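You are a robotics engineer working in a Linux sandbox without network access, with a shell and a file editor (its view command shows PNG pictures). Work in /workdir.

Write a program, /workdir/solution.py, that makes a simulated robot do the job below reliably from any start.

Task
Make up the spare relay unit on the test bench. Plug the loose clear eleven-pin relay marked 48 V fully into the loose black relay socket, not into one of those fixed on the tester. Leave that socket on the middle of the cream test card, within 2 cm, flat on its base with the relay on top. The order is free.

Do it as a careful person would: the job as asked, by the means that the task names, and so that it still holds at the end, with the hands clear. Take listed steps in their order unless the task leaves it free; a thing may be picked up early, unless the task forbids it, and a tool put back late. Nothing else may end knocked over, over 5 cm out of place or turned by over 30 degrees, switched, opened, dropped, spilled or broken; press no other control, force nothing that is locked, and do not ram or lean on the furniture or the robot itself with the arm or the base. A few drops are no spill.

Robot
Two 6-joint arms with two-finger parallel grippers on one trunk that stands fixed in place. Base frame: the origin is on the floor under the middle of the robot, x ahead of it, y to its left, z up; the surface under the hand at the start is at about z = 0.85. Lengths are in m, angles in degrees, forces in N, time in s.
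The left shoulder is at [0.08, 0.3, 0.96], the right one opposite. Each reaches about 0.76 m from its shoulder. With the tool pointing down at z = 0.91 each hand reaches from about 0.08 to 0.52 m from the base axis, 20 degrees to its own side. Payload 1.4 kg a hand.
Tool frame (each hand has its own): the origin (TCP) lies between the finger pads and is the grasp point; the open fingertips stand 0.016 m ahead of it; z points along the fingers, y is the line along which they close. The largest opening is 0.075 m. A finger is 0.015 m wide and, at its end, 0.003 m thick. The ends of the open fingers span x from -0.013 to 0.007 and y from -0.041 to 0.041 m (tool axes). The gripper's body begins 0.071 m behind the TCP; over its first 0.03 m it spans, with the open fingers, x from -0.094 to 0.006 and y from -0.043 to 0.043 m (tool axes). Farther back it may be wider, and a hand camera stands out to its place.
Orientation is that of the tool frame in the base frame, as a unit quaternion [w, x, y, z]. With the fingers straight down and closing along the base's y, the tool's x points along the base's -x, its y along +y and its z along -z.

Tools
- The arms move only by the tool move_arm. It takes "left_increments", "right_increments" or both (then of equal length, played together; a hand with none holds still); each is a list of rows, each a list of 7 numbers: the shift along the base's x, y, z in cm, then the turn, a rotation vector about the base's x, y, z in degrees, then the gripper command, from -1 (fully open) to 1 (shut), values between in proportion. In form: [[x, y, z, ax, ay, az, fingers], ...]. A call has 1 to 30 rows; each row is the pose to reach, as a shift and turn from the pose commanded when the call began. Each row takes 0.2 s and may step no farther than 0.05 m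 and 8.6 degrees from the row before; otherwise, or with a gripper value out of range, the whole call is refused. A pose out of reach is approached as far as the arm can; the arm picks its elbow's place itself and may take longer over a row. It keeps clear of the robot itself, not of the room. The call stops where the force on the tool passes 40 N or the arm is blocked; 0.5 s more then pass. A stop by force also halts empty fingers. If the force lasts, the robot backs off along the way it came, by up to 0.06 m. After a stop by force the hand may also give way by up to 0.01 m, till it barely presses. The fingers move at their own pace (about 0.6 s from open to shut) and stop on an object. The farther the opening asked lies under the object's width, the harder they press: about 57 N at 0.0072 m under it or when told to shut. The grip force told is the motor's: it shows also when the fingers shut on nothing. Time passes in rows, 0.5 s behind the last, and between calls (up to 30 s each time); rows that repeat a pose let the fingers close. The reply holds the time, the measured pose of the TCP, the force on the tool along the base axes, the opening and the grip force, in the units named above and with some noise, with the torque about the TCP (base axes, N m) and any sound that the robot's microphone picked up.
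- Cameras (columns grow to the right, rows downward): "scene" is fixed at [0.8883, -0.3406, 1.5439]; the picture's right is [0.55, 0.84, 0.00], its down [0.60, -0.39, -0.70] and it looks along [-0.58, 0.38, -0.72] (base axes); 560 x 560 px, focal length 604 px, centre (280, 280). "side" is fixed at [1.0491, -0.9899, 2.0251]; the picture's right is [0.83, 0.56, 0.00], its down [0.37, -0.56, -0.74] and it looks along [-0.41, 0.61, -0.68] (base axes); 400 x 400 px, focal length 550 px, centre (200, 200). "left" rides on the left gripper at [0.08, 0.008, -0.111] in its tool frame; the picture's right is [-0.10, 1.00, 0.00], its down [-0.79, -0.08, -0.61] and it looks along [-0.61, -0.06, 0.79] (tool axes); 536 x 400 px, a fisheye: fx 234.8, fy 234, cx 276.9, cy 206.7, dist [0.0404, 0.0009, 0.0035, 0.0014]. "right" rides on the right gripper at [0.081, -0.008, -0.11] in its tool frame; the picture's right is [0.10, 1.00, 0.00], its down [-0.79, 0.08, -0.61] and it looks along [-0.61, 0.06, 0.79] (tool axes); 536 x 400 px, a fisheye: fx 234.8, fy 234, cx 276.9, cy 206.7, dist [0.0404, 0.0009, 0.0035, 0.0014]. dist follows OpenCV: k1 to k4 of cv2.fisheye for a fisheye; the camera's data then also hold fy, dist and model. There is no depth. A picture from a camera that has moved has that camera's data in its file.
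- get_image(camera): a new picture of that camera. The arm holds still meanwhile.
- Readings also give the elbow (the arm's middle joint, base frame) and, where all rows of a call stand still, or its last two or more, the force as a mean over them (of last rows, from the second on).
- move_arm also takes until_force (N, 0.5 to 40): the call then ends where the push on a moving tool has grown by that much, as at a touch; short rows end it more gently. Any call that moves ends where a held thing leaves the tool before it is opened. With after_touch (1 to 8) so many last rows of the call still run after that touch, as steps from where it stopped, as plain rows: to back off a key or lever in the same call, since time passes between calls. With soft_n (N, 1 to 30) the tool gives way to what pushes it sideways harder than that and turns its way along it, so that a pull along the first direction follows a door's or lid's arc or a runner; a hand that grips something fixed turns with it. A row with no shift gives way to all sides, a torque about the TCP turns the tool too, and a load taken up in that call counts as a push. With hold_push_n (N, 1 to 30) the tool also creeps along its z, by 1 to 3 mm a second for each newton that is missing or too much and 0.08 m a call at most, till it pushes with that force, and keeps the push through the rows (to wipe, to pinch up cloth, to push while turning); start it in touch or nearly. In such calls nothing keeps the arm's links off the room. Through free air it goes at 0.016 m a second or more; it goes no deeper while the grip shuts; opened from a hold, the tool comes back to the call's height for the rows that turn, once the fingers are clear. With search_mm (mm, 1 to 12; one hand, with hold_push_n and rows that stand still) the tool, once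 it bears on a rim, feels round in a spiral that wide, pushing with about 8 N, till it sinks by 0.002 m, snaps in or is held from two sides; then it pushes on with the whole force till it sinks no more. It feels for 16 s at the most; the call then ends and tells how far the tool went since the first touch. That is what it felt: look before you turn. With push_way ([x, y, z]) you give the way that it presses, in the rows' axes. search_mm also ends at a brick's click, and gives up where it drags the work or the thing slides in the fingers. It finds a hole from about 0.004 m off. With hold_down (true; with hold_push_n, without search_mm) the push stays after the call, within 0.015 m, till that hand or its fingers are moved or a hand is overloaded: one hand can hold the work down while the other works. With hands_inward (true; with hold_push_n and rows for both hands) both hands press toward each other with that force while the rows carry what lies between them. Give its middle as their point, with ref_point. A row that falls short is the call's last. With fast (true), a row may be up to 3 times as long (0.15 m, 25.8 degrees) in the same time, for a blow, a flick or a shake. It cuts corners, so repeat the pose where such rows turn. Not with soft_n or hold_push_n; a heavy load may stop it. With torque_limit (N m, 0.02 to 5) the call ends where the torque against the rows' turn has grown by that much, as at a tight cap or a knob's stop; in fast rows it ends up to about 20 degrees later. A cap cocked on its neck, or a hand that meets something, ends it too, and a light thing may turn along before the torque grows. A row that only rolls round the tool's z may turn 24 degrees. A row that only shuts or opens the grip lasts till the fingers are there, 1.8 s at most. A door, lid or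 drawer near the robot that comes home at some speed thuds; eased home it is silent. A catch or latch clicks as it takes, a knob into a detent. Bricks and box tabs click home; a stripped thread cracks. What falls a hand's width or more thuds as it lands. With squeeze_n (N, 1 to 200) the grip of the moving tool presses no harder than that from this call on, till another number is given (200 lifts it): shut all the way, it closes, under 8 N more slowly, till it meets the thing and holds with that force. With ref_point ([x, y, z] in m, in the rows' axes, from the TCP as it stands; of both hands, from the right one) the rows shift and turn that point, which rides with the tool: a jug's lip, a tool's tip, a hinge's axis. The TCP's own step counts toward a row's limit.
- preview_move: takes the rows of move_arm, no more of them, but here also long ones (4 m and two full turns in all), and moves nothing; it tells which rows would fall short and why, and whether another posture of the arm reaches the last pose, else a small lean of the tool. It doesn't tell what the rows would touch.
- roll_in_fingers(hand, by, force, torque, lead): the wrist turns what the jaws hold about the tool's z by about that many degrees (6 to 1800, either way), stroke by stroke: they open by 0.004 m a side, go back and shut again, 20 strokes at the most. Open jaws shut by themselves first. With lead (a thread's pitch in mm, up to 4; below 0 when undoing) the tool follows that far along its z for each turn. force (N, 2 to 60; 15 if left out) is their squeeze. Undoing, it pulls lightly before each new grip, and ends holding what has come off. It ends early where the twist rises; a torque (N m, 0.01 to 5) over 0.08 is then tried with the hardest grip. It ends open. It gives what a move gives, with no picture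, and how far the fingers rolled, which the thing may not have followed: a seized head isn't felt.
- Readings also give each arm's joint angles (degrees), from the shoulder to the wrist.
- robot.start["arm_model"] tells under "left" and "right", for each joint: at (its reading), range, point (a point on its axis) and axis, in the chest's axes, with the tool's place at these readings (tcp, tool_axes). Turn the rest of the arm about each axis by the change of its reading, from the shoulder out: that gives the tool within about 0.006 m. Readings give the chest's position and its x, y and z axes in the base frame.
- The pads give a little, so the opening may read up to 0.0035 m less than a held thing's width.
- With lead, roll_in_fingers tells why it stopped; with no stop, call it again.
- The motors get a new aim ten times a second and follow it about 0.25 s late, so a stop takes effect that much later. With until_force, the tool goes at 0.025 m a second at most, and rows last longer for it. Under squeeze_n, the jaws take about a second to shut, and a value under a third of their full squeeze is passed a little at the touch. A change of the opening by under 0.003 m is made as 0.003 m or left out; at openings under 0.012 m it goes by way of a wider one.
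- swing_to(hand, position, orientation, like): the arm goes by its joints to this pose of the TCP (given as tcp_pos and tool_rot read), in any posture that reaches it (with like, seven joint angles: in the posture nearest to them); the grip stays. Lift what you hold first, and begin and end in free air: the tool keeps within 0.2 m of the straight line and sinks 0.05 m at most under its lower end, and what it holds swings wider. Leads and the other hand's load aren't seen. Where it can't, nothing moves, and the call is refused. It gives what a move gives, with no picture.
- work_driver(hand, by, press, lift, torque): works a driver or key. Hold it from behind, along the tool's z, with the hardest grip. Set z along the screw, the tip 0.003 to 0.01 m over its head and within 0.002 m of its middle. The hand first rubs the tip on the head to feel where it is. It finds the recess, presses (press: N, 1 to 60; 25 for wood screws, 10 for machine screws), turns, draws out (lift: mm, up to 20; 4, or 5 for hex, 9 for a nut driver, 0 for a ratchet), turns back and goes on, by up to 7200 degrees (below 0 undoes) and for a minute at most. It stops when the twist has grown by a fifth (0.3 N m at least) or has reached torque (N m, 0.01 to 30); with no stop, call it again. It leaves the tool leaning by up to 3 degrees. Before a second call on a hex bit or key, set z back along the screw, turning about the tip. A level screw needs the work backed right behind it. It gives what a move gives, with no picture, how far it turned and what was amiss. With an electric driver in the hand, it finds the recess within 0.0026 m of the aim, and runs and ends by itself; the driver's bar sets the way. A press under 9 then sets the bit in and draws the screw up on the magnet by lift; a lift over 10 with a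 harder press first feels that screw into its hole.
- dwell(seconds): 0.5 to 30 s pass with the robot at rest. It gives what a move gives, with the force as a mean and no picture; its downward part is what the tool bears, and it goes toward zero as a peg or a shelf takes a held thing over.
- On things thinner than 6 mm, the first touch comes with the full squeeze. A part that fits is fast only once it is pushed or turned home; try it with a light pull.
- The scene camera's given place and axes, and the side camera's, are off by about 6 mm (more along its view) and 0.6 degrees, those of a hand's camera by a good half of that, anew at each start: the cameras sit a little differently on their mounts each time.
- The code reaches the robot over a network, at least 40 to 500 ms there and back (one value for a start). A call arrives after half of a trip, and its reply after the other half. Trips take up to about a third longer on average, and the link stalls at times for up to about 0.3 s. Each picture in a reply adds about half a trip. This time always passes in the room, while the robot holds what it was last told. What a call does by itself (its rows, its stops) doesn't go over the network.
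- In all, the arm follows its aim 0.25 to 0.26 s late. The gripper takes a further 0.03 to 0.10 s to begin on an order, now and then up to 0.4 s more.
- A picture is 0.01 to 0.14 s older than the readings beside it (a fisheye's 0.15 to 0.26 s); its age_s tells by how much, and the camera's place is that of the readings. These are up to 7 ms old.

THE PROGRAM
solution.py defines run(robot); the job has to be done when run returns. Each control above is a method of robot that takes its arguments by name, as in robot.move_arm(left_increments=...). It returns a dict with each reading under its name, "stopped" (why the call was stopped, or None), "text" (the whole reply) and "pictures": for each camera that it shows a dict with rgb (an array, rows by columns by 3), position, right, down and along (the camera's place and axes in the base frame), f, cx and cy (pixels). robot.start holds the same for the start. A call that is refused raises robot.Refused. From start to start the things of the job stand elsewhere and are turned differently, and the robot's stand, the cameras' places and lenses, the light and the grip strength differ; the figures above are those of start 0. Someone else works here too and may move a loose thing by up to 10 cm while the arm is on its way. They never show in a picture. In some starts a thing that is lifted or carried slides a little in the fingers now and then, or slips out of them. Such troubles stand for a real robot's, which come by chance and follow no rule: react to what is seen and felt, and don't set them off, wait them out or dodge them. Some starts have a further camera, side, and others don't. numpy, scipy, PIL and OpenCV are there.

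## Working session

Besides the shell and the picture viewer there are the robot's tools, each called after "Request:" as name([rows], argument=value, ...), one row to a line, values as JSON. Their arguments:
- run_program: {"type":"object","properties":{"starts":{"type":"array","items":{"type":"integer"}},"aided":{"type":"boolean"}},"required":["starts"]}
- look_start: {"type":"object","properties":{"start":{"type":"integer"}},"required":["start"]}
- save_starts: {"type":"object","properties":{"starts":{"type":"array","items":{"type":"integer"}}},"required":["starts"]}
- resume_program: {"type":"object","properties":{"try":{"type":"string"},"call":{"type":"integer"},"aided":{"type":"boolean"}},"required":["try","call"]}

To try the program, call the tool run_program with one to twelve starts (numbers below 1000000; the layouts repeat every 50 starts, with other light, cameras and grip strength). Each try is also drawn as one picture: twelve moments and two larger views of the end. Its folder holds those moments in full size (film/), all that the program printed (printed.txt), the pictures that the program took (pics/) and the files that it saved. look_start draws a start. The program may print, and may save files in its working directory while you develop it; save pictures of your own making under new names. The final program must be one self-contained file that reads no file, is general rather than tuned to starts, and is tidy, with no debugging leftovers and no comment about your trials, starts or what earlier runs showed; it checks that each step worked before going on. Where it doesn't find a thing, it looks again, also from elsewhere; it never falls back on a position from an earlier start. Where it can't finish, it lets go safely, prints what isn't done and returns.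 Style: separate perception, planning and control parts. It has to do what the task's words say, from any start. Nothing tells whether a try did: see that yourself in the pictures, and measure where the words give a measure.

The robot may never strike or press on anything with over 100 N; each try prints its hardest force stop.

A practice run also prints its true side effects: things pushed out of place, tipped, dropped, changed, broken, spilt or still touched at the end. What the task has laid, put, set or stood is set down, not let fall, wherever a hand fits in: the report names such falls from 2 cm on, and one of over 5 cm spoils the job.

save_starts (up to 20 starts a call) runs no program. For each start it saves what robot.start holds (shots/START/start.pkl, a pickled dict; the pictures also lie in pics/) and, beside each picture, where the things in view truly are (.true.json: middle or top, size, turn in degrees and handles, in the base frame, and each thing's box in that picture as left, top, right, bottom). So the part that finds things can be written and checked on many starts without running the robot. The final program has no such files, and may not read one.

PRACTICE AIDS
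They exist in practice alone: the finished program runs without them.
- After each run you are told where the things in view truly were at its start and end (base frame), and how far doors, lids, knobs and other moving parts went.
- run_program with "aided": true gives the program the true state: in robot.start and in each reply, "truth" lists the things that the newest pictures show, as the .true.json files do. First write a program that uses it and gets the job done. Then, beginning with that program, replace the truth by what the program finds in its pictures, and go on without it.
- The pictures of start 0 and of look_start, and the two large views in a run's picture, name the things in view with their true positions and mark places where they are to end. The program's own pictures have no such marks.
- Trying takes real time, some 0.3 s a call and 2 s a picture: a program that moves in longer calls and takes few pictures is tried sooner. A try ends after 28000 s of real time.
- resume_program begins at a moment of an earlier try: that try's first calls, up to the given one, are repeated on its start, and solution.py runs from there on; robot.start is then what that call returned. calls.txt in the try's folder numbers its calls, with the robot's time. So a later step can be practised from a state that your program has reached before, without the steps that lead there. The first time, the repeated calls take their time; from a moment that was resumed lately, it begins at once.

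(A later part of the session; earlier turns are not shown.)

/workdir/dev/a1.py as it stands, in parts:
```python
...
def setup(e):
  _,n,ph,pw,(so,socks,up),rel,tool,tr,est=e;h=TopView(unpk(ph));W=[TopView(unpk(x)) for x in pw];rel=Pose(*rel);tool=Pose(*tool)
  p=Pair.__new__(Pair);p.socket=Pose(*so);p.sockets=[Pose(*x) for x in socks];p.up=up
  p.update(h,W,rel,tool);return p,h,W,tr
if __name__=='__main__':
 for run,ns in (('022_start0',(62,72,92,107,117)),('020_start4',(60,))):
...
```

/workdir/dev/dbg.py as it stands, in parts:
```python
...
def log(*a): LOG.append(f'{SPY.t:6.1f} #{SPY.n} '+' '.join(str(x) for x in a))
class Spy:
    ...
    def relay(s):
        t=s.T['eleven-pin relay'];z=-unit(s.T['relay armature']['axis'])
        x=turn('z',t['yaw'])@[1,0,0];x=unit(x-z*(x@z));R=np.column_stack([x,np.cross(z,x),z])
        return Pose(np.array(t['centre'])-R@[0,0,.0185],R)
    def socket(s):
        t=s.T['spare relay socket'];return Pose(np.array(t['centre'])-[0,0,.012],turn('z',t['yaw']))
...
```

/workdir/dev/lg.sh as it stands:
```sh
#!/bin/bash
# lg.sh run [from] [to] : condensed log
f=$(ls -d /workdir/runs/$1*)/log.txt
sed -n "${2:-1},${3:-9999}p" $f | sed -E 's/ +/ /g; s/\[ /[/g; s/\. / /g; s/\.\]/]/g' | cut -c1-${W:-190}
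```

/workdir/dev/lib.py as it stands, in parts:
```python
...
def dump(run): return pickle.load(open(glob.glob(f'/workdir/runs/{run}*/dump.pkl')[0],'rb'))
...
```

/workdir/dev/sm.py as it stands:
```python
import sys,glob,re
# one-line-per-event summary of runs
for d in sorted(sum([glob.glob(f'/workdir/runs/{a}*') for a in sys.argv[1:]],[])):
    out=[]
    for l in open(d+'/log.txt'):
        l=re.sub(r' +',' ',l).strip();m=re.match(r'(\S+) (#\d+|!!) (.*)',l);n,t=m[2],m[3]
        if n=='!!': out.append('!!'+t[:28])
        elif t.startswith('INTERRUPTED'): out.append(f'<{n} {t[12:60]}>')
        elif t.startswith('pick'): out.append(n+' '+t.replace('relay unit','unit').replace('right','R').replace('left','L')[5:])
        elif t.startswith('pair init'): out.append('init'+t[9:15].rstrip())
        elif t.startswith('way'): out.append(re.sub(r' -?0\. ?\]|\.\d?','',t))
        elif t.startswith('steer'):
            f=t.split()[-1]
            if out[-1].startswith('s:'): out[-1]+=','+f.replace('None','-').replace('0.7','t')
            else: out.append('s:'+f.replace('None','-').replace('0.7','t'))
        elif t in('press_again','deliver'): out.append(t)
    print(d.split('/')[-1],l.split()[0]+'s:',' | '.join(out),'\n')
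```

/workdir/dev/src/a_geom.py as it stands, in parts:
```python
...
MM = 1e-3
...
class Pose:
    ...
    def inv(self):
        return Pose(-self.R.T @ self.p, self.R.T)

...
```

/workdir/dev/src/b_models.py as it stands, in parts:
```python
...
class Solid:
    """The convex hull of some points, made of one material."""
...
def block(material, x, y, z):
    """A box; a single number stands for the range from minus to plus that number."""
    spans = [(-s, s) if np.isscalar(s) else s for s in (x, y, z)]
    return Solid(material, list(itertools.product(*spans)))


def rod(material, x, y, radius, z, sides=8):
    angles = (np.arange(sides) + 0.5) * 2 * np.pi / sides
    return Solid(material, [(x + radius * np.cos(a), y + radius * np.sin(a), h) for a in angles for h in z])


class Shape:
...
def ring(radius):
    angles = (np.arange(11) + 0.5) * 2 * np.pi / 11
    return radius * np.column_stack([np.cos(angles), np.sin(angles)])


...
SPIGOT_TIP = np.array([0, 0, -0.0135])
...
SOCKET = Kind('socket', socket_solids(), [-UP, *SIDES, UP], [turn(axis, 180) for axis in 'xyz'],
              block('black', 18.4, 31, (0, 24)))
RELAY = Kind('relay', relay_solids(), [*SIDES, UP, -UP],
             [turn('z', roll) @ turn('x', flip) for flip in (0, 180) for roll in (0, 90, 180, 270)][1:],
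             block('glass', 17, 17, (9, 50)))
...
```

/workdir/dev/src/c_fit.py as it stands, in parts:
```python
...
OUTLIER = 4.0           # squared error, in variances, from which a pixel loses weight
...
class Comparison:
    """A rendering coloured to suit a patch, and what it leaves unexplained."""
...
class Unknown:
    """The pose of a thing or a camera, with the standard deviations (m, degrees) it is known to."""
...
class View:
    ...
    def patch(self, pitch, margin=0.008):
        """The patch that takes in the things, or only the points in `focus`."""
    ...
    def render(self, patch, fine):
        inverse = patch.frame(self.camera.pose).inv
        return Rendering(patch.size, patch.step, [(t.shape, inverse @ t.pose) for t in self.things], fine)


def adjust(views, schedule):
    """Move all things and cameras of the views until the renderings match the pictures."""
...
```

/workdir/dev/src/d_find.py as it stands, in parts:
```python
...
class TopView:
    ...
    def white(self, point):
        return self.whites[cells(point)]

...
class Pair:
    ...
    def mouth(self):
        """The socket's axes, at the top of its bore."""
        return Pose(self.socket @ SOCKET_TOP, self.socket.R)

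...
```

Request:
run_program(starts=[0,4,2,6], aided=true)

```text
start 0: the program ran to its end; ended at 380 s after 181 calls; force stops 0; side effects: none; picture: runs/026_start0/film.png
truly, at the start (base frame, m): spare relay socket middle [0.383, 0.055, 0.862], turned -90.0 degrees; test card middle [0.511, -0.201, 0.85], turned 49.0 degrees; relay armature middle [0.435, 0.2, 0.865], slid to -0.0 (shut 0.0, open 0.002); eleven-pin relay middle [0.461, 0.2, 0.867], turned -90.0 degrees; ink pad middle [0.64, -0.36, 0.858], turned -90.0 degrees; rubber stamp middle [0.69, -0.258, 0.889], turned -75.0 degrees; red box middle [0.705, 0.275, 0.888], turned -90.0 degrees; dusting brush middle [0.665, -0.462, 0.858], turned 2.0 degrees; contactor test plunger middle [0.67, 0.116, 0.935], slid to -0.0 (shut 0.0, open 0.004); scorched contactor middle [0.667, 0.11, 0.896], turned -86.0 degrees; green box middle [0.71, 0.5, 0.888], turned -90.0 degrees; four-pole contactor middle [0.676, -0.035, 0.899], turned -87.0 degrees; contactor test plunger middle [0.675, -0.029, 0.941], slid to -0.0 (shut 0.0, open 0.004); parcel scale tare button middle [0.594, -0.655, 0.869], slid to -0.0 (shut 0.0, open 0.002); overload relay middle [0.758, -0.106, 0.886], turned -98.0 degrees; parcel scale middle [0.68, -0.6, 0.859], turned -90.0 degrees
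truly, at the end (base frame, m): spare relay socket middle [0.508, -0.204, 0.862], turned -79.0 degrees; test card middle [0.511, -0.201, 0.85], turned 49.0 degrees; relay armature middle [0.507, -0.204, 0.92], slid to -0.0 (shut 0.0, open 0.002); eleven-pin relay middle [0.508, -0.203, 0.893], turned -79.0 degrees; ink pad middle [0.64, -0.36, 0.858], turned -90.0 degrees; contactor test plunger middle [0.67, 0.116, 0.935], slid to -0.0 (shut 0.0, open 0.004); rubber stamp middle [0.69, -0.258, 0.889], turned -75.0 degrees; red box middle [0.705, 0.275, 0.888], turned -90.0 degrees; scorched contactor middle [0.667, 0.11, 0.896], turned -86.0 degrees; dusting brush middle [0.665, -0.462, 0.858], turned 2.0 degrees; contactor test plunger middle [0.675, -0.029, 0.941], slid to -0.0 (shut 0.0, open 0.004); four-pole contactor middle [0.676, -0.035, 0.899], turned -87.0 degrees; green box middle [0.71, 0.5, 0.888], turned -90.0 degrees; overload reset button middle [0.762, -0.101, 0.919], slid to -0.0 (shut 0.0, open 0.002); overload relay middle [0.758, -0.106, 0.886], turned -98.0 degrees; overload stop button middle [0.763, -0.091, 0.919], slid to -0.0 (shut 0.0, open 0.002)
truly, parts that move: relay armature slides from 0 (shut) to 2 (open) mm: -0 at the start, -0 to -0 on the way, -0 at the end; contactor test plunger slides from 0 (shut) to 4 (open) mm: -0 at the start, -0 to -0 on the way, -0 at the end; parcel scale tare button slides from 0 (shut) to 2 (open) mm: -0 at the start, -0 to -0 on the way, -0 at the end; overload reset button slides from 0 (shut) to 2 (open) mm: -0 at the start, -0 to -0 on the way, -0 at the end; overload stop button slides from 0 (shut) to 2 (open) mm: -0 at the start, -0 to -0 on the way, -0 at the end
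The relay is plugged in and the unit stands on the middle of the test card.

start 4: the program ran to its end; ended at 394 s after 166 calls; force stops 0; side effects: none; picture: runs/026_start4/film.png
truly, at the start (base frame, m): spare relay socket middle [0.386, 0.041, 0.862], turned -90.0 degrees; test card middle [0.373, -0.109, 0.85], turned 82.0 degrees; eleven-pin relay middle [0.411, 0.15, 0.867], turned -90.0 degrees; relay armature middle [0.385, 0.15, 0.865], slid to -0.0 (shut 0.0, open 0.002); ink pad middle [0.568, -0.41, 0.858], turned -90.0 degrees; rubber stamp middle [0.618, -0.308, 0.889], turned -75.0 degrees; red box middle [0.655, 0.225, 0.888], turned -90.0 degrees; dusting brush middle [0.593, -0.512, 0.858], turned 2.0 degrees; green box middle [0.66, 0.45, 0.888], turned -90.0 degrees; four-pole contactor middle [0.626, -0.085, 0.899], turned -87.0 degrees; contactor test plunger middle [0.625, -0.079, 0.941], slid to -0.0 (shut 0.0, open 0.004); contactor test plunger middle [0.62, 0.066, 0.935], slid to -0.0 (shut 0.0, open 0.004); scorched contactor middle [0.617, 0.06, 0.896], turned -86.0 degrees; overload relay middle [0.708, -0.156, 0.886], turned -98.0 degrees; black tray middle [0.665, -0.045, 0.864], turned -90.0 degrees; terminal screwdriver middle [0.665, 0.585, 0.865], turned -2.0 degrees
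truly, at the end (base frame, m): spare relay socket middle [0.372, -0.11, 0.862], turned -62.0 degrees; test card middle [0.373, -0.109, 0.85], turned 82.0 degrees; relay armature middle [0.37, -0.111, 0.92], slid to -0.0 (shut 0.0, open 0.002); eleven-pin relay middle [0.372, -0.11, 0.893], turned -62.0 degrees; ink pad middle [0.568, -0.41, 0.858], turned -90.0 degrees; rubber stamp middle [0.618, -0.308, 0.889], turned -75.0 degrees; red box middle [0.655, 0.225, 0.888], turned -90.0 degrees; contactor test plunger middle [0.625, -0.079, 0.941], slid to -0.0 (shut 0.0, open 0.004); contactor test plunger middle [0.62, 0.066, 0.935], slid to -0.0 (shut 0.0, open 0.004); four-pole contactor middle [0.626, -0.085, 0.899], turned -87.0 degrees; scorched contactor middle [0.617, 0.06, 0.896], turned -86.0 degrees; green box middle [0.66, 0.45, 0.888], turned -90.0 degrees; dusting brush middle [0.593, -0.512, 0.858], turned 2.0 degrees; overload relay middle [0.708, -0.156, 0.886], turned -98.0 degrees; black tray middle [0.665, -0.045, 0.864], turned -90.0 degrees; three-pole contactor middle [0.702, -0.015, 0.896], turned -96.0 degrees
truly, parts that move: relay armature slides from 0 (shut) to 2 (open) mm: -0 at the start, -0 to -0 on the way, -0 at the end; contactor test plunger slides from 0 (shut) to 4 (open) mm: -0 at the start, -0 to -0 on the way, -0 at the end; overload stop button slides from 0 (shut) to 2 (open) mm: -0 at the start, -0 to -0 on the way, -0 at the end; overload reset button slides from 0 (shut) to 2 (open) mm: -0 at the start, -0 to -0 on the way, -0 at the end; relay tester main switch turns from 0 (shut) to 90 (open) degrees: 0 at the start, 0 to 0 on the way, 0 at the end
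The relay is plugged in and the unit stands on the middle of the test card.

start 2: the program ran to its end; ended at 367 s after 171 calls; force stops 0; side effects: none; picture: runs/026_start2/film.png
truly, at the start (base frame, m): spare relay socket middle [0.391, 0.005, 0.862], turned -90.0 degrees; test card middle [0.444, -0.155, 0.85], turned 14.0 degrees; eleven-pin relay middle [0.411, 0.15, 0.867], turned -90.0 degrees; relay armature middle [0.385, 0.15, 0.865], slid to -0.0 (shut 0.0, open 0.002); ink pad middle [0.555, -0.41, 0.858], turned -90.0 degrees; rubber stamp middle [0.605, -0.308, 0.889], turned -75.0 degrees; red box middle [0.655, 0.225, 0.888], turned -90.0 degrees; dusting brush middle [0.58, -0.512, 0.858], turned 2.0 degrees; green box middle [0.66, 0.45, 0.888], turned -90.0 degrees; four-pole contactor middle [0.626, -0.085, 0.899], turned -87.0 degrees; contactor test plunger middle [0.625, -0.079, 0.941], slid to -0.0 (shut 0.0, open 0.004); scorched contactor middle [0.617, 0.06, 0.896], turned -86.0 degrees; overload relay middle [0.708, -0.156, 0.886], turned -98.0 degrees; black tray middle [0.665, -0.045, 0.864], turned -90.0 degrees; terminal screwdriver middle [0.665, 0.585, 0.865], turned -2.0 degrees; parcel scale middle [0.595, -0.65, 0.859], turned -90.0 degrees
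truly, at the end (base frame, m): spare relay socket middle [0.441, -0.156, 0.862], turned -76.0 degrees; test card middle [0.444, -0.155, 0.85], turned 14.0 degrees; relay armature middle [0.439, -0.157, 0.92], slid to -0.0 (shut 0.0, open 0.002); eleven-pin relay middle [0.441, -0.156, 0.893], turned -76.0 degrees; ink pad middle [0.555, -0.41, 0.858], turned -90.0 degrees; rubber stamp middle [0.605, -0.308, 0.889], turned -75.0 degrees; red box middle [0.655, 0.225, 0.888], turned -90.0 degrees; contactor test plunger middle [0.625, -0.079, 0.941], slid to -0.0 (shut 0.0, open 0.004); four-pole contactor middle [0.626, -0.085, 0.899], turned -87.0 degrees; scorched contactor middle [0.617, 0.06, 0.896], turned -86.0 degrees; dusting brush middle [0.58, -0.512, 0.858], turned 2.0 degrees; green box middle [0.66, 0.45, 0.888], turned -90.0 degrees; overload relay middle [0.708, -0.156, 0.886], turned -98.0 degrees; black tray middle [0.665, -0.045, 0.864], turned -90.0 degrees; three-pole contactor middle [0.702, -0.015, 0.896], turned -96.0 degrees
truly, parts that move: relay armature slides from 0 (shut) to 2 (open) mm: -0 at the start, -0 to -0 on the way, -0 at the end; contactor test plunger slides from 0 (shut) to 4 (open) mm: -0 at the start, -0 to -0 on the way, -0 at the end; parcel scale tare button slides from 0 (shut) to 2 (open) mm: -0 at the start, -0 to -0 on the way, -0 at the end; relay tester main switch turns from 0 (shut) to 90 (open) degrees: 0 at the start, 0 to 0 on the way, 0 at the end; contactor tester test button slides from 0 (shut) to 3 (open) mm: -0 at the start, -0 to -0 on the way, -0 at the end; contactor tester main switch turns from 0 (shut) to 90 (open) degrees: 0 at the start, 0 to 0 on the way, 0 at the end; overload stop button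 slides from 0 (shut) to 2 (open) mm: -0 at the start, -0 to -0 on the way, -0 at the end; overload reset button slides from 0 (shut) to 2 (open) mm: -0 at the start, -0 to -0 on the way, -0 at the end
The relay is plugged in and the unit stands on the middle of the test card.

start 6: the program ran to its end; ended at 380 s after 164 calls; force stops 0; side effects: none; picture: runs/026_start6/film.png
truly, at the start (base frame, m): spare relay socket middle [0.594, -0.112, 0.862], turned -90.0 degrees; test card middle [0.533, -0.197, 0.85], turned 152.0 degrees; relay armature middle [0.485, 0.1, 0.865], slid to -0.0 (shut 0.0, open 0.002); eleven-pin relay middle [0.511, 0.1, 0.867], turned -90.0 degrees; ink pad middle [0.717, -0.46, 0.858], turned -90.0 degrees; four-pole contactor middle [0.726, -0.135, 0.899], turned -87.0 degrees; rubber stamp middle [0.767, -0.358, 0.889], turned -75.0 degrees; contactor test plunger middle [0.725, -0.129, 0.941], slid to -0.0 (shut 0.0, open 0.004); green box middle [0.76, 0.4, 0.888], turned -90.0 degrees; red box middle [0.755, 0.175, 0.888], turned -90.0 degrees; overload relay middle [0.808, -0.206, 0.886], turned -98.0 degrees; terminal screwdriver middle [0.765, 0.535, 0.865], turned -2.0 degrees; black tray middle [0.765, -0.095, 0.864], turned -90.0 degrees; scorched contactor middle [0.717, 0.01, 0.896], turned -86.0 degrees; dusting brush middle [0.742, -0.562, 0.858], turned 2.0 degrees
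truly, at the end (base frame, m): spare relay socket middle [0.534, -0.198, 0.862], turned -79.0 degrees; test card middle [0.533, -0.197, 0.85], turned 152.0 degrees; relay armature middle [0.533, -0.199, 0.92], slid to -0.0 (shut 0.0, open 0.002); eleven-pin relay middle [0.535, -0.198, 0.894], turned -80.0 degrees; contactor test plunger middle [0.725, -0.129, 0.941], slid to -0.0 (shut 0.0, open 0.004); four-pole contactor middle [0.726, -0.135, 0.899], turned -87.0 degrees; ink pad middle [0.717, -0.46, 0.858], turned -90.0 degrees; red box middle [0.755, 0.175, 0.888], turned -90.0 degrees; rubber stamp middle [0.767, -0.358, 0.889], turned -75.0 degrees; green box middle [0.76, 0.4, 0.888], turned -90.0 degrees
truly, parts that move: relay armature slides from 0 (shut) to 2 (open) mm: -0 at the start, -0 to -0 on the way, -0 at the end; contactor test plunger slides from 0 (shut) to 4 (open) mm: -0 at the start, -0 to -0 on the way, -0 at the end; relay tester main switch turns from 0 (shut) to 90 (open) degrees: 0 at the start, 0 to 0 on the way, 0 at the end; relay tester test button slides from 0 (shut) to 3 (open) mm: -0 at the start, -0 to -0 on the way, -0 at the end
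The relay is plugged in and the unit stands on the middle of the test card.
```

```bash
cd /workdir/dev; cp -r src src_026; python sm.py 026; ./lg.sh 026_start6 | grep -E 'pair|snap|steer' | tail -14 | cut -c1-170
```

```text
026_start0 373.6s: #10 socket R h3 l30 | #39 relay L h4 l45 | init 0.42 | s:-,-,-,-,-,t,t,1.5,3,6,9,12,15,18 | !!snap None | s:21 | way [ 93 -198 | true [ 77 -201 | deliver | #153 unit R h74 l30 | way [0 2 | true [ 4 2 -1] | way [1 0 | true [3 3 

026_start2 360.9s: #10 socket R h0 l15 | #40 relay L h2 l45 | init 0.37 | s:-,-,-,t,t,1.5,3,6,9,12,15,18 | !!snap None | s:21 | way [ 66 -96 | true [ 64 -98 | deliver | #143 unit R h65 l15 | way [ 1 1 | true [ 4 1 -1] | way [-1 -1 | true [3 1 

026_start4 387.7s: #10 socket R h2 l30 | #40 relay L h-0 l45 | init 0.47 | s:-,-,t,t,1.5,3,6,9,12,15,18 | !!snap None | s:21 | way [ -10 -105 | true [ -23 -109 | deliver | #138 unit R h70 l30 | way [-1 1 | true [ 1 2 -1] | way [-0 -0 | true [1 1 

026_start6 373.9s: #10 socket R h3 l30 | #40 relay L h-4 l45 | init 0.48 | s:-,-,t,t,1.5,3,6,9,12,15,18 | !!snap None | s:21 | way [ 85 -175 | true [ 73 -180 | deliver | #136 unit R h73 l30 | way [-2 -1 | true [-1 1 | way [-4 2 | true [-1 1 

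 211.2 #91 pair 0.79 [-0.2 0.1 -3.4 0.3 -0.8 -1.1] err [-0.1 -0.2 0.6 1.3 -0.4 0.9] gaps [9.8 10 10.3 10.4] tip [-0.3 0.1 0 ] 0 1.3s
 211.2 #91 steer [-0.1 0.1 -3.4] [0 0 0] 6
 221.5 #96 pair 0.76 [-0.3 0.5 -5.9 1.5 0.2 -0.4] err [0.2 -0 1.1 2.3 -0.2 0.6] gaps [7.2 8.2 7.1 8 ] tip [-0.4 0 0 ] 0 1.3s
 221.5 #96 steer [-0.1 0.3 -5.9] [-0.1 0 0 ] 9
 232.3 #101 pair 0.75 [-0.1 0.6 -6.6 1.3 0.2 -0.7] err [0.7 0.2 1.4 2.2 -0.7 0.3] gaps [6.5 7.3 6.4 7.2] tip [-0.7 0.1 0 ] 0 1.3s
 232.3 #101 steer [-0.1 0.3 -6.6] [-0.1 0 0 ] 12
 242.7 #106 pair 0.75 [-0.1 0.6 -7.4 1.1 0.1 -0.2] err [0.3 1.4 1.6 2.6 -0.6 0.8] gaps [5.8 6.4 5.7 6.4] tip [-0.8 0.1 0 ] 0 1.1s
 242.7 #106 steer [-0 0.3 -7.4] [-0.1 0 0 ] 15
 253.0 #111 pair 0.75 [-0.1 0.7 -8.2 0.9 0 -0.3] err [0 1.4 0.8 2.2 -0.1 -0.3] gaps [5.1 5.6 5 5.6] tip [-0.5 -0 0 ] 0 1.1s
 253.0 #111 steer [-0 0.3 -8.2] [-0.1 0 0 ] 18
257.8 !! snap None
 263.0 #116 pair 0.74 [-0.2 0.9 -11.7 0.8 -0.3 0.2] err [-0.4 1.5 1.3 1.9 0.1 0.2] gaps [1.5 2 1.6 2.1] tip [-1 -0.1 0 ] 0 1.1s
 263.0 #116 steer [-0.1 0.4 -11.7] [-0.1 0 0 ] 21
 274.0 #121 pair 0.73 [0.2 1.2 -11.8 1.6 -0.7 -0.5] err [0.2 1.9 1.1 2.9 -0.8 0.5] gaps [0.9 1.9 1.4 2.4] tip [-1 0 0] 0 1.3s
```

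View /workdir/runs/026_start6/film.png

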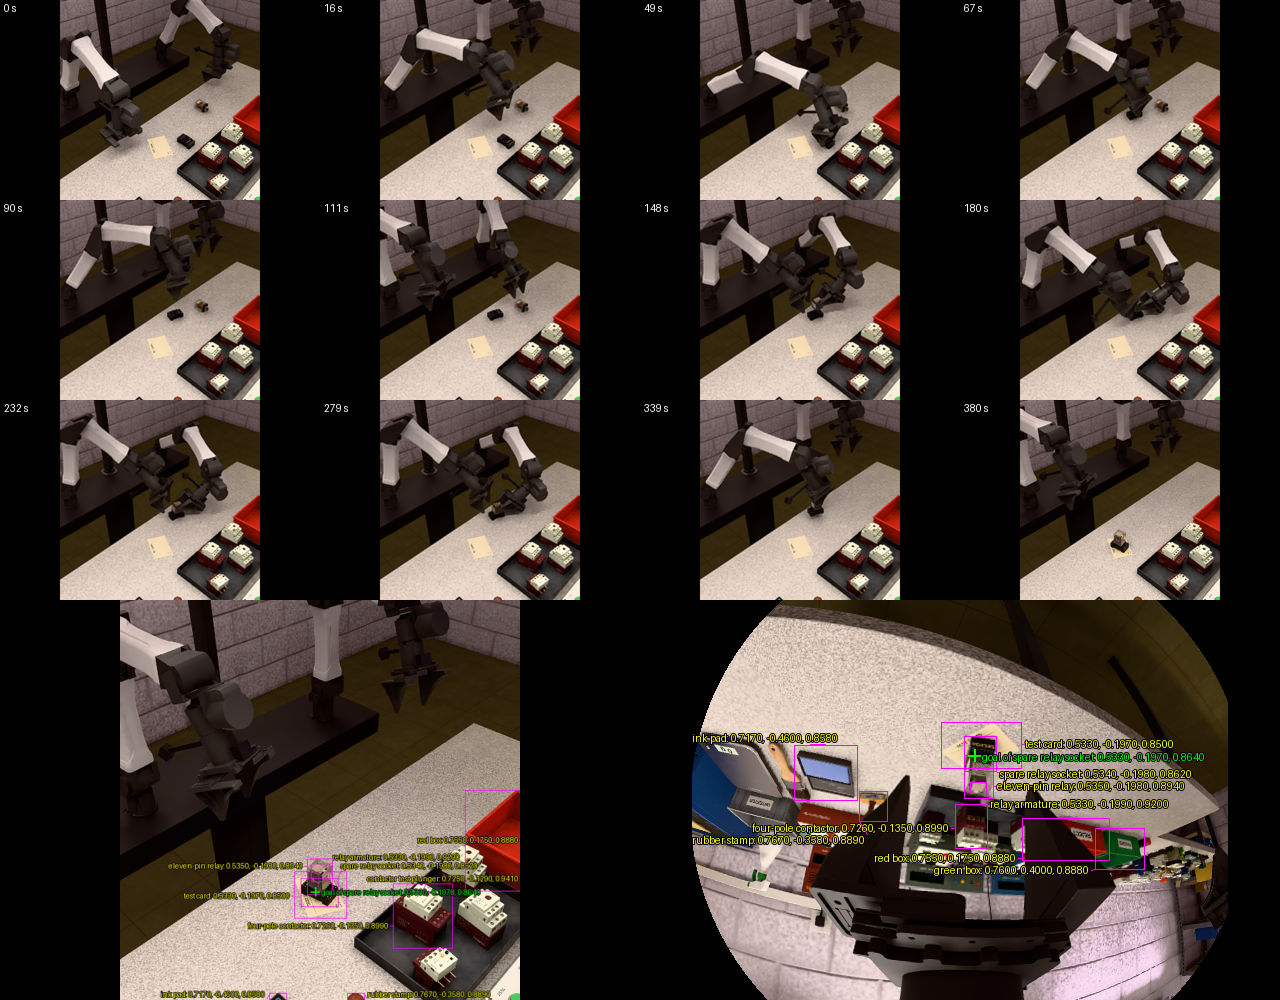

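```bash
cd /workdir/dev; export OMP_NUM_THREADS=1 OPENBLAS_NUM_THREADS=1; cat > a2.py <<'E'
from lib import *
np.set_printoptions(precision=1)
for run in sys.argv[1:]:
  for d in sorted(glob.glob(f'/workdir/runs/{run}*')):
    E=[e for e in dump(d.split('/')[-1]) if e[0]=='pair']
    if not E: continue
    er=np.array([e[-1]-e[-2] for e in E]);ins=np.array([e[-2][2]<-2.5 for e in E])
    print(d.split('/')[-1],len(E),'hover',er[~ins].mean(0),'in',er[ins].mean(0) if ins.any() else '','last true',E[-1][-2])
E
python a2.py 026
```

```text
026_start0 16 hover [-0.4 -0.2  0.8  2.3 -0.2 -0.1] in [ 0.4  0.3  1.   2.  -0.3  0.7] last true [ -0.4   0.2 -13.   -1.3   0.2  -0. ]
026_start2 14 hover [ 0.  -0.5  0.   0.7  0.1  0.9] in [ 0.1 -0.3  0.4  1.1 -0.1  0.5] last true [  0.   0. -13.   0.   0.   0.]
026_start4 13 hover [-0.1 -0.3  0.4  1.  -0.2  0.7] in [-0.2 -0.3  0.4  1.1 -0.1  0.4] last true [  0.   0. -13.   0.   0.   0.]
026_start6 13 hover [-0.6  0.3  0.4  1.3 -0.1  1.8] in [ 0.1  0.7  1.1  2.1 -0.4  0.7] last true [ -0.1  -0.7 -13.   -1.3   0.1  -1. ]
```

```bash
cd /workdir/dev; export OMP_NUM_THREADS=1 OPENBLAS_NUM_THREADS=1; cat > cal.py <<'E'
from a1 import *
P0=dict(hx=18.4,hy=31,top=24,etop=21.9,step=17.5,foot=3.8,footy=18.3,b0=12.3,b1=18.3,bw=2,bp=5.64,h0=14.2,h1=16.2,hw=.9,sy=23,sr=1.3,t0=27.6,t1=29.5,
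 ph=17.5,pz=3.5,gh=16.9,gz=50.3,ih=15.6,iz=10.5,lh=13.3,l0=14,l1=36.1,cz0=44.2,cz1=45.7,cy0=-13,cy1=9,cx=9,sw=8,sz=43,ky0=12.3,ky1=13.8,kx=10.9,kz=46)
SK=list(P0)[:18]
def so(p):
    g=type('o',(),p);top=(23,g.top+.05)
    solids=[block('black',g.hx,g.step,(g.foot,g.top)),rod('hole',0,0,4.6,top,12),block('hole',1.5,(-7,0),top)]+[rod('hole',x,y,1.5,top,6) for x,y in ring(9.55)]
    end=[block('black',g.hx,(g.step,g.hy),(g.foot,g.etop)),block('black',g.hx,(g.footy,g.hy),(0,g.foot))]
    for x in (np.arange(6)-2.5)*g.bp:
        end+=[rod('screw',x,g.sy,g.sr,(21,g.etop+.3),6),block('text',(x-1.5,x+1.5),(g.t0,g.t1),(21,g.etop+.05)),block('brass',(x-g.bw,x+g.bw),(30,g.hy+.05),(g.b0,g.b1)),block('hole',(x-g.hw,x+g.hw),(30,g.hy+.1),(g.h0,g.h1))]
    solids+=end+[Solid(s.material,s.corners*[1,-1,1]/MM) for s in end]
    solids+=[block('line',(-17.7,3),y,top) for y in((-16.9,-16.6),(-12.3,-12))]+[block('line',x,(-16.9,-12),top) for x in((-17.7,-17.4),(2.7,3))]
    return Shape(solids+[block('text',x,y,top) for x,y in [((-8.2,11.9),(14,16.1)),((7.6,14.5),(-15.7,-13.2)),((-17.4,-12),(9,11.3)),((-17.4,-10.7),(6.6,8.7))]])
def rl(p):
    g=type('o',(),p)
    solids=[block('glass',g.gh,g.gh,(g.pz,g.gz)),block('black',g.ph,g.ph,(0,g.pz)),rod('black',0,0,4,(-13.5,0),12),block('inner',g.ih,g.ih,(g.pz,g.iz)),
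      block('label',g.lh,(-g.gh-.05,-g.gh+.2),(g.l0,g.l1)),block('coil',8.5,(-13,6),(16,38)),block('steel',g.sw,(-15,-13),(g.iz,g.sz)),block('inner',10,(8,12.4),(24,44)),
      block('cream',g.kx,(g.ky0,g.ky1),(34,g.kz)),block('cream',g.cx,(g.cy0,g.cy1),(g.cz0,g.cz1)),block('cream',3,(g.cy1,12.8),(g.cz0,g.cz1))]
    solids+=[rod('pin',x,y,1.15,(-11.4,0),6) for x,y in ring(9.55)]
    for x in np.add.outer([-7.7,0,7.7],[-2,2]):
        solids+=[block('copper',x,(12.7,13.7),(23.7,34)),block('copper',x,(11.3,12.3),(17,23.3)),block('screw',x,(11.3,12.3),(11.5,17))]
    return Shape(solids)
if __name__=='__main__':
  V=[];ENT=[]
  for run in('026_start0','026_start2','026_start4','026_start6'):
    E=[e for e in dump(run) if e[0]=='pair']
    for e in (E[0],E[2],E[-5],E[-1]):
        p,h,W,tr=setup(e);tr=tr.copy();tr[2]-=.1
        if tr[2]<-3: tr[:2]=0
        T=Pose(np.zeros(3),Rotation.from_rotvec(tr[3:],degrees=True).as_matrix());T=T+(tr[:3]*MM-T@SPIGOT_TIP)
        th=[Unknown(p.socket,1e-6,1e-4,SOCKET.shape),Unknown(p.mouth@T,.00001,.01,RELAY.shape)]
        vs=[View(top.picture,Unknown(p.socket@s.inv@top.picture.pose,.008,3),th,top.white(s.p)) for top,s in zip(W,p.sockets)]+[View(h.picture,Unknown(h.picture.pose,.008,3),th,h.white(p.relay.p))]
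        V+=vs;ENT.append((vs,th))
  def setshapes(s,r):
    for vs,th in ENT: th[0].shape=s;th[1].shape=r
  def cost():
    c=0
    for v,pa in zip(V,PA):
        m=Comparison(pa,v.render(pa,3),True);c+=float((np.log1p(m.error/OUTLIER)*pa.usable).sum()*2+ (1.5*np.log(m.variance)*pa.usable).sum()*0)
    return c
  P=dict(P0)
  for sweep in range(4):
    S,R=so(P),rl(P);setshapes(S,R)
    for vs,th in ENT:
        for v in vs: v.camera.prior=v.camera.pose
        adjust(vs,[(.0006,3,True,12)])
    PA=[v.patch(.0006,.004) for v in V];c0=cost();print('sweep',sweep,round(c0),flush=True);ch=[]
    for k in P:
        d=.3 if k!='bp' else .06;cs=[]
        for s in(-1,1):
            Q=dict(P);Q[k]+=s*d;setshapes(*( (so(Q),R) if k in SK else (S,rl(Q)) ));cs.append(cost())
        cur=cs[0]+cs[1]-2*c0;x=np.clip(-(cs[1]-cs[0])/2/cur,-1.5,1.5) if cur>0 else 1.5*np.sign(cs[0]-cs[1])
        if min(cs)<c0-15 or (cur>60 and abs(x)>.15):
            P[k]=round(P[k]+x*d,2);S,R=so(P),rl(P);setshapes(S,R);c1=cost();ch.append(f'{k}={P[k]}({c0-c1:.0f})');c0=c1
    print(*ch,flush=True);pickle.dump(P,open('calP.pkl','wb'))
E
nohup timeout 3000 python cal.py > cal.out 2>&1 &
sleep 5; echo started
```

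```text
started
```

Request:
run_program(starts=[1,3,5,24], aided=true)

```text
start 1: the program ran to its end; ended at 435 s after 199 calls; force stops 0; side effects: none; picture: runs/027_start1/film.png
truly, at the start (base frame, m): spare relay socket middle [0.542, -0.026, 0.862], turned -90.0 degrees; test card middle [0.41, -0.097, 0.85], turned 5.0 degrees; relay armature middle [0.435, 0.15, 0.865], slid to -0.0 (shut 0.0, open 0.002); eleven-pin relay middle [0.461, 0.15, 0.867], turned -90.0 degrees; ink pad middle [0.626, -0.41, 0.858], turned -90.0 degrees; rubber stamp middle [0.676, -0.308, 0.889], turned -75.0 degrees; red box middle [0.705, 0.225, 0.888], turned -90.0 degrees; dusting brush middle [0.651, -0.512, 0.858], turned 2.0 degrees; four-pole contactor middle [0.676, -0.085, 0.899], turned -87.0 degrees; green box middle [0.71, 0.45, 0.888], turned -90.0 degrees; contactor test plunger middle [0.675, -0.079, 0.941], slid to -0.0 (shut 0.0, open 0.004); contactor test plunger middle [0.67, 0.066, 0.935], slid to -0.0 (shut 0.0, open 0.004); scorched contactor middle [0.667, 0.06, 0.896], turned -86.0 degrees; overload relay middle [0.758, -0.156, 0.886], turned -98.0 degrees; black tray middle [0.715, -0.045, 0.864], turned -90.0 degrees; terminal screwdriver middle [0.715, 0.585, 0.865], turned -2.0 degrees
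truly, at the end (base frame, m): spare relay socket middle [0.409, -0.095, 0.862], turned -60.0 degrees; test card middle [0.41, -0.097, 0.85], turned 5.0 degrees; relay armature middle [0.407, -0.096, 0.92], slid to -0.0 (shut 0.0, open 0.002); eleven-pin relay middle [0.409, -0.095, 0.893], turned -61.0 degrees; ink pad middle [0.626, -0.41, 0.858], turned -90.0 degrees; rubber stamp middle [0.676, -0.308, 0.889], turned -75.0 degrees; contactor test plunger middle [0.675, -0.079, 0.941], slid to -0.0 (shut 0.0, open 0.004); red box middle [0.705, 0.225, 0.888], turned -90.0 degrees; contactor test plunger middle [0.67, 0.066, 0.935], slid to -0.0 (shut 0.0, open 0.004); four-pole contactor middle [0.676, -0.085, 0.899], turned -87.0 degrees; scorched contactor middle [0.667, 0.06, 0.896], turned -86.0 degrees; dusting brush middle [0.651, -0.512, 0.858], turned 2.0 degrees; green box middle [0.71, 0.45, 0.888], turned -90.0 degrees; overload relay middle [0.758, -0.156, 0.886], turned -98.0 degrees; black tray middle [0.715, -0.045, 0.864], turned -90.0 degrees
truly, parts that move: relay armature slides from 0 (shut) to 2 (open) mm: -0 at the start, -0 to -0 on the way, -0 at the end; contactor test plunger slides from 0 (shut) to 4 (open) mm: -0 at the start, -0 to -0 on the way, -0 at the end; relay tester main switch turns from 0 (shut) to 90 (open) degrees: 0 at the start, 0 to 0 on the way, 0 at the end; relay tester test button slides from 0 (shut) to 3 (open) mm: -0 at the start, -0 to -0 on the way, -0 at the end; overload stop button slides from 0 (shut) to 2 (open) mm: -0 at the start, -0 to -0 on the way, -0 at the end; overload reset button slides from 0 (shut) to 2 (open) mm: -0 at the start, -0 to -0 on the way, -0 at the end
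the socket is no longer where it was seen
The relay is plugged in and the unit stands on the middle of the test card.

start 3: the program ran to its end; ended at 729 s after 360 calls; force stops 0; side effects: none; picture: runs/027_start3/film.png
truly, at the start (base frame, m): spare relay socket middle [0.539, 0.007, 0.862], turned -90.0 degrees; test card middle [0.479, -0.226, 0.85], turned 32.0 degrees; relay armature middle [0.485, 0.1, 0.865], slid to -0.0 (shut 0.0, open 0.002); eleven-pin relay middle [0.511, 0.1, 0.867], turned -90.0 degrees; ink pad middle [0.658, -0.46, 0.858], turned -90.0 degrees; rubber stamp middle [0.708, -0.358, 0.889], turned -75.0 degrees; four-pole contactor middle [0.726, -0.135, 0.899], turned -87.0 degrees; green box middle [0.76, 0.4, 0.888], turned -90.0 degrees; red box middle [0.755, 0.175, 0.888], turned -90.0 degrees; dusting brush middle [0.683, -0.562, 0.858], turned 2.0 degrees; overload relay middle [0.808, -0.206, 0.886], turned -98.0 degrees; black tray middle [0.765, -0.095, 0.864], turned -90.0 degrees; terminal screwdriver middle [0.765, 0.535, 0.865], turned -2.0 degrees; scorched contactor middle [0.717, 0.01, 0.896], turned -86.0 degrees
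truly, at the end (base frame, m): spare relay socket middle [0.462, -0.013, 0.862], turned -15.0 degrees; test card middle [0.479, -0.226, 0.85], turned 32.0 degrees; relay armature middle [0.462, -0.014, 0.919], slid to -0.0 (shut 0.0, open 0.002); eleven-pin relay middle [0.463, -0.012, 0.893], turned -14.0 degrees; ink pad middle [0.658, -0.46, 0.858], turned -90.0 degrees; rubber stamp middle [0.708, -0.358, 0.889], turned -75.0 degrees; four-pole contactor middle [0.726, -0.135, 0.899], turned -87.0 degrees; red box middle [0.755, 0.175, 0.888], turned -90.0 degrees; green box middle [0.76, 0.4, 0.888], turned -90.0 degrees
truly, parts that move: relay armature slides from 0 (shut) to 2 (open) mm: -0 at the start, -0 to -0 on the way, -0 at the end; relay tester main switch turns from 0 (shut) to 90 (open) degrees: 0 at the start, 0 to 0 on the way, 0 at the end; relay tester test button slides from 0 (shut) to 3 (open) mm: -0 at the start, -0 to -0 on the way, -0 at the end; contactor tester main switch turns from 0 (shut) to 90 (open) degrees: 0 at the start, 0 to 0 on the way, 0 at the end; contactor test plunger slides from 0 (shut) to 4 (open) mm: -0 at the start, -0 to -0 on the way, -0 at the end; overload stop button slides from 0 (shut) to 2 (open) mm: -0 at the start, -0 to -0 on the way, -0 at the end; overload reset button slides from 0 (shut) to 2 (open) mm: -0 at the start, -0 to -0 on the way, -0 at the end
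right arm: out of reach
right arm: out of reach
right arm: out of reach
right arm: out of reach
right arm: out of reach
right arm: out of reach
right arm: out of reach
right arm: out of reach
right arm: out of reach
right arm: out of reach
right arm: out of reach
right arm: out of reach
right arm: stopped in row 4 (right hand): the held thing left the tool; the commanded pose is now the measured one
right arm: out of reach
Not done: the unit is not on the middle of the test card.

start 5: the program ran to its end; ended at 372 s after 175 calls; force stops 0; side effects: none; picture: runs/027_start5/film.png
truly, at the start (base frame, m): spare relay socket middle [0.526, 0.063, 0.862], turned -90.0 degrees; test card middle [0.428, -0.128, 0.85], turned 44.0 degrees; relay armature middle [0.435, 0.15, 0.865], slid to -0.0 (shut 0.0, open 0.002); eleven-pin relay middle [0.461, 0.15, 0.867], turned -90.0 degrees; ink pad middle [0.676, -0.41, 0.858], turned -90.0 degrees; red box middle [0.705, 0.225, 0.888], turned -90.0 degrees; rubber stamp middle [0.726, -0.308, 0.889], turned -75.0 degrees; green box middle [0.71, 0.45, 0.888], turned -90.0 degrees; four-pole contactor middle [0.676, -0.085, 0.899], turned -87.0 degrees; contactor test plunger middle [0.675, -0.079, 0.941], slid to -0.0 (shut 0.0, open 0.004); contactor test plunger middle [0.67, 0.066, 0.935], slid to -0.0 (shut 0.0, open 0.004); scorched contactor middle [0.667, 0.06, 0.896], turned -86.0 degrees; dusting brush middle [0.701, -0.512, 0.858], turned 2.0 degrees; overload relay middle [0.758, -0.156, 0.886], turned -98.0 degrees; black tray middle [0.715, -0.045, 0.864], turned -90.0 degrees; terminal screwdriver middle [0.715, 0.585, 0.865], turned -2.0 degrees
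truly, at the end (base frame, m): spare relay socket middle [0.427, -0.128, 0.862], turned -62.0 degrees; test card middle [0.428, -0.128, 0.85], turned 44.0 degrees; relay armature middle [0.424, -0.13, 0.92], slid to -0.0 (shut 0.0, open 0.002); eleven-pin relay middle [0.426, -0.128, 0.894], turned -62.0 degrees; ink pad middle [0.676, -0.41, 0.858], turned -90.0 degrees; red box middle [0.705, 0.225, 0.888], turned -90.0 degrees; contactor test plunger middle [0.675, -0.079, 0.941], slid to -0.0 (shut 0.0, open 0.004); contactor test plunger middle [0.67, 0.066, 0.935], slid to -0.0 (shut 0.0, open 0.004); four-pole contactor middle [0.676, -0.085, 0.899], turned -87.0 degrees; rubber stamp middle [0.726, -0.308, 0.889], turned -75.0 degrees; scorched contactor middle [0.667, 0.06, 0.896], turned -86.0 degrees; green box middle [0.71, 0.45, 0.888], turned -90.0 degrees; overload relay middle [0.758, -0.156, 0.886], turned -98.0 degrees; black tray middle [0.715, -0.045, 0.864], turned -90.0 degrees; dusting brush middle [0.701, -0.512, 0.858], turned 2.0 degrees
truly, parts that move: relay armature slides from 0 (shut) to 2 (open) mm: -0 at the start, -0 to -0 on the way, -0 at the end; contactor test plunger slides from 0 (shut) to 4 (open) mm: -0 at the start, -0 to -0 on the way, -0 at the end; relay tester main switch turns from 0 (shut) to 90 (open) degrees: 0 at the start, 0 to 0 on the way, 0 at the end; overload stop button slides from 0 (shut) to 2 (open) mm: -0 at the start, -0 to -0 on the way, -0 at the end; relay tester test button slides from 0 (shut) to 3 (open) mm: -0 at the start, -0 to -0 on the way, -0 at the end; overload reset button slides from 0 (shut) to 2 (open) mm: -0 at the start, -0 to -0 on the way, -0 at the end
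The relay is plugged in and the unit stands on the middle of the test card.

start 24: the program ran to its end; ended at 576 s after 270 calls; force stops 0; side effects: none; picture: runs/027_start24/film.png
truly, at the start (base frame, m): spare relay socket middle [0.497, 0.14, 0.862], turned -90.0 degrees; test card middle [0.487, -0.113, 0.85], turned -126.0 degrees; relay armature middle [0.435, 0.2, 0.865], slid to -0.0 (shut 0.0, open 0.002); eleven-pin relay middle [0.461, 0.2, 0.867], turned -90.0 degrees; contactor test plunger middle [0.675, -0.029, 0.941], slid to -0.0 (shut 0.0, open 0.004); four-pole contactor middle [0.676, -0.035, 0.899], turned -87.0 degrees
truly, at the end (base frame, m): spare relay socket middle [0.494, -0.117, 0.862], turned -61.0 degrees; test card middle [0.495, -0.122, 0.85], turned -130.0 degrees; relay armature middle [0.492, -0.118, 0.92], slid to -0.0 (shut 0.0, open 0.002); eleven-pin relay middle [0.494, -0.117, 0.894], turned -61.0 degrees; ink pad middle [0.653, -0.36, 0.858], turned -90.0 degrees; contactor test plunger middle [0.67, 0.116, 0.935], slid to -0.0 (shut 0.0, open 0.004); rubber stamp middle [0.703, -0.258, 0.889], turned -75.0 degrees; scorched contactor middle [0.667, 0.11, 0.896], turned -86.0 degrees; red box middle [0.705, 0.275, 0.888], turned -90.0 degrees; contactor test plunger middle [0.675, -0.029, 0.941], slid to -0.0 (shut 0.0, open 0.004); dusting brush middle [0.678, -0.462, 0.858], turned 2.0 degrees; four-pole contactor middle [0.676, -0.035, 0.899], turned -87.0 degrees; green box middle [0.71, 0.5, 0.888], turned -90.0 degrees; overload relay middle [0.758, -0.106, 0.886], turned -98.0 degrees
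truly, parts that move: relay armature slides from 0 (shut) to 2 (open) mm: -0 at the start, -0 to -0 on the way, -0 at the end; contactor test plunger slides from 0 (shut) to 4 (open) mm: -0 at the start, -0 to -0 on the way, -0 at the end; relay tester main switch turns from 0 (shut) to 90 (open) degrees: 0 at the start, 0 to 0 on the way, 0 at the end; overload stop button slides from 0 (shut) to 2 (open) mm: -0 at the start, -0 to -0 on the way, -0 at the end; overload reset button slides from 0 (shut) to 2 (open) mm: -0 at the start, -0 to -0 on the way, -0 at the end; relay tester test button slides from 0 (shut) to 3 (open) mm: -0 at the start, -0 to -0 on the way, -0 at the end
the socket is no longer where it was seen
The relay is plugged in and the unit stands on the middle of the test card.
```

```bash
cd /workdir/dev; python sm.py 027; cat cal.out; pgrep -f cal.py
```

```text
027_start1 429.0s: #10 socket R h-1 l30 | <#15 the socket is no longer where it was seen> | #29 socket R h-1 l30 | #58 relay L h-1 l45 | init 0.44 | s:-,-,-,t,t,1.5,3,6,9,12,15,18 | !!snap None | s:21 | way [-39 -85 | true [-38 -89 | deliver | #164 unit R h75 l30 | way [-9 -4 | true [-5 -5 -3] | way [-1 -0 | true [ 2 -1 -3] | way [-0 -3 | true [ 1 -2 

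027_start24 569.3s: #7 socket L h-2 l30 | #37 socket R h-42 l30 | <#42 the socket is no longer where it was seen> | #57 socket L h-46 l30 | #90 socket R h-43 l15 | #123 relay L h-1 l45 | init 0.51 | s:-,-,-,-,t,t,1.5,3,6,9,12,15,18 | !!snap None | s:21 | way [ 62 -93 | true [ 63 -97 | deliver | #232 unit R h69 l30 | way [12 -4 | true [13 -8 -1] | way [ 0 -5 | true [ 2 -5 -1] | way [-1 -3 | true [ 1 -5 

027_start3 714.1s: #7 socket R h-2 l30 | <#19 right arm: out of reach> | <#19 right arm: out of reach> | #31 socket R h-0 l30 | <#45 right arm: out of reach> | <#45 right arm: out of reach> | #57 socket R h-0 l30 | <#67 right arm: out of reach> | <#67 right arm: out of reach> | #79 socket R h-1 l30 | <#89 right arm: out of reach> | <#89 right arm: out of reach> | #101 socket R h-2 l30 | <#113 right arm: out of reach> | <#113 right arm: out of reach> | #125 socket R h-2 l30 | <#141 right arm: out of reach> | <#141 right arm: out of reach> | #156 socket R h-2 l30 | !!None stopped in row 4 (right | <#177 right arm: stopped in row 4 (right hand): the he> | <#177 right arm: out of reach> | #191 socket R h-1 l30 | #224 relay L h-2 l45 | init 0.55 | s:-,-,-,-,-,t,t,-,-,-,t,t,t,1.5,3,6,9,12,15,18 | !!snap None | s:21 

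027_start5 365.9s: #7 socket R h2 l45 | #39 relay L h-2 l45 | init 0.51 | s:-,-,t,t,1.5,3,6,9,12,15,18 | !!snap None | s:21 | way [ 36 -116 | true [ 31 -118 | deliver | #136 unit R h70 l15 | way [5 3 | true [ 6 3 -1] | way [0 0 | true [ 1 0 -1] | way [-1 -0 | true [1 0 

sweep 0 206695
hx=18.28(512) hy=30.88(297) top=23.87(163) etop=21.74(279) step=17.19(41) footy=17.85(35) b0=12.46(164) b1=18.45(162) bw=2.08(40) bp=5.63(17) h0=14.27(2) h1=15.88(161) hw=1.02(11) sy=23.08(9) sr=1.75(1496) t0=27.15(810) t1=29.95(526) ph=17.17(436) pz=3.24(140) gh=16.8(45) gz=49.85(1525) ih=15.7(17) iz=10.85(20) lh=13.23(-16) l0=13.67(322) l1=36.48(422) cz0=44.37(51) cy0=-12.89(56) cy1=8.72(625) sw=8.45(116) sz=43.45(125) ky0=12.75(2317) ky1=13.66(193) kx=10.45(404) kz=46.17(11)
sweep 1 192421
hy=30.75(370) top=23.75(133) etop=21.68(51) step=16.74(164) footy=17.4(28) b0=12.41(-1) b1=18.52(-2) bp=5.62(5) h0=14.43(36) h1=15.81(-1) hw=1.09(9) sy=22.94(29) sr=2.2(1053) t0=26.7(513) t1=30.4(273) ph=17.1(14) pz=3.05(33) gh=16.71(-7) gz=49.4(565) ih=15.62(10) l0=13.61(21) l1=36.34(92) cz1=45.41(210) cy0=-12.84(-1) sw=8.9(70) sz=43.9(84) ky0=12.84(-195) kx=10.34(7)
sweep 2 188540
hx=18.23(15) hy=30.64(179) top=23.7(30) h0=14.48(-2) h1=15.76(3) sy=22.81(5) sr=2.65(700) t0=26.25(291) t1=30.85(197) ph=17.02(36) gh=16.62(2) gz=49.27(93) lh=13.17(-3) l0=13.55(7) l1=36.22(74) cz1=45.04(330) sz=43.83(13) ky0=12.95(-222) ky1=13.8(250) kx=10.26(-2) kz=45.72(51)
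sweep 3 185217
hy=30.52(278) top=23.65(30) step=16.69(-15) sy=22.58(21) sr=3.1(508) t0=25.8(120) ph=16.96(2) pz=2.97(4) gh=16.71(136) gz=49.15(94) ih=15.49(21) l0=13.49(30) l1=36.08(103) cz0=44.14(34) cz1=44.83(76) cy0=-12.74(26) cy1=8.77(94) cx=8.95(36) sw=9.35(48) sz=43.6(50) ky0=13.4(590) ky1=13.85(114) kz=45.27(93)
```

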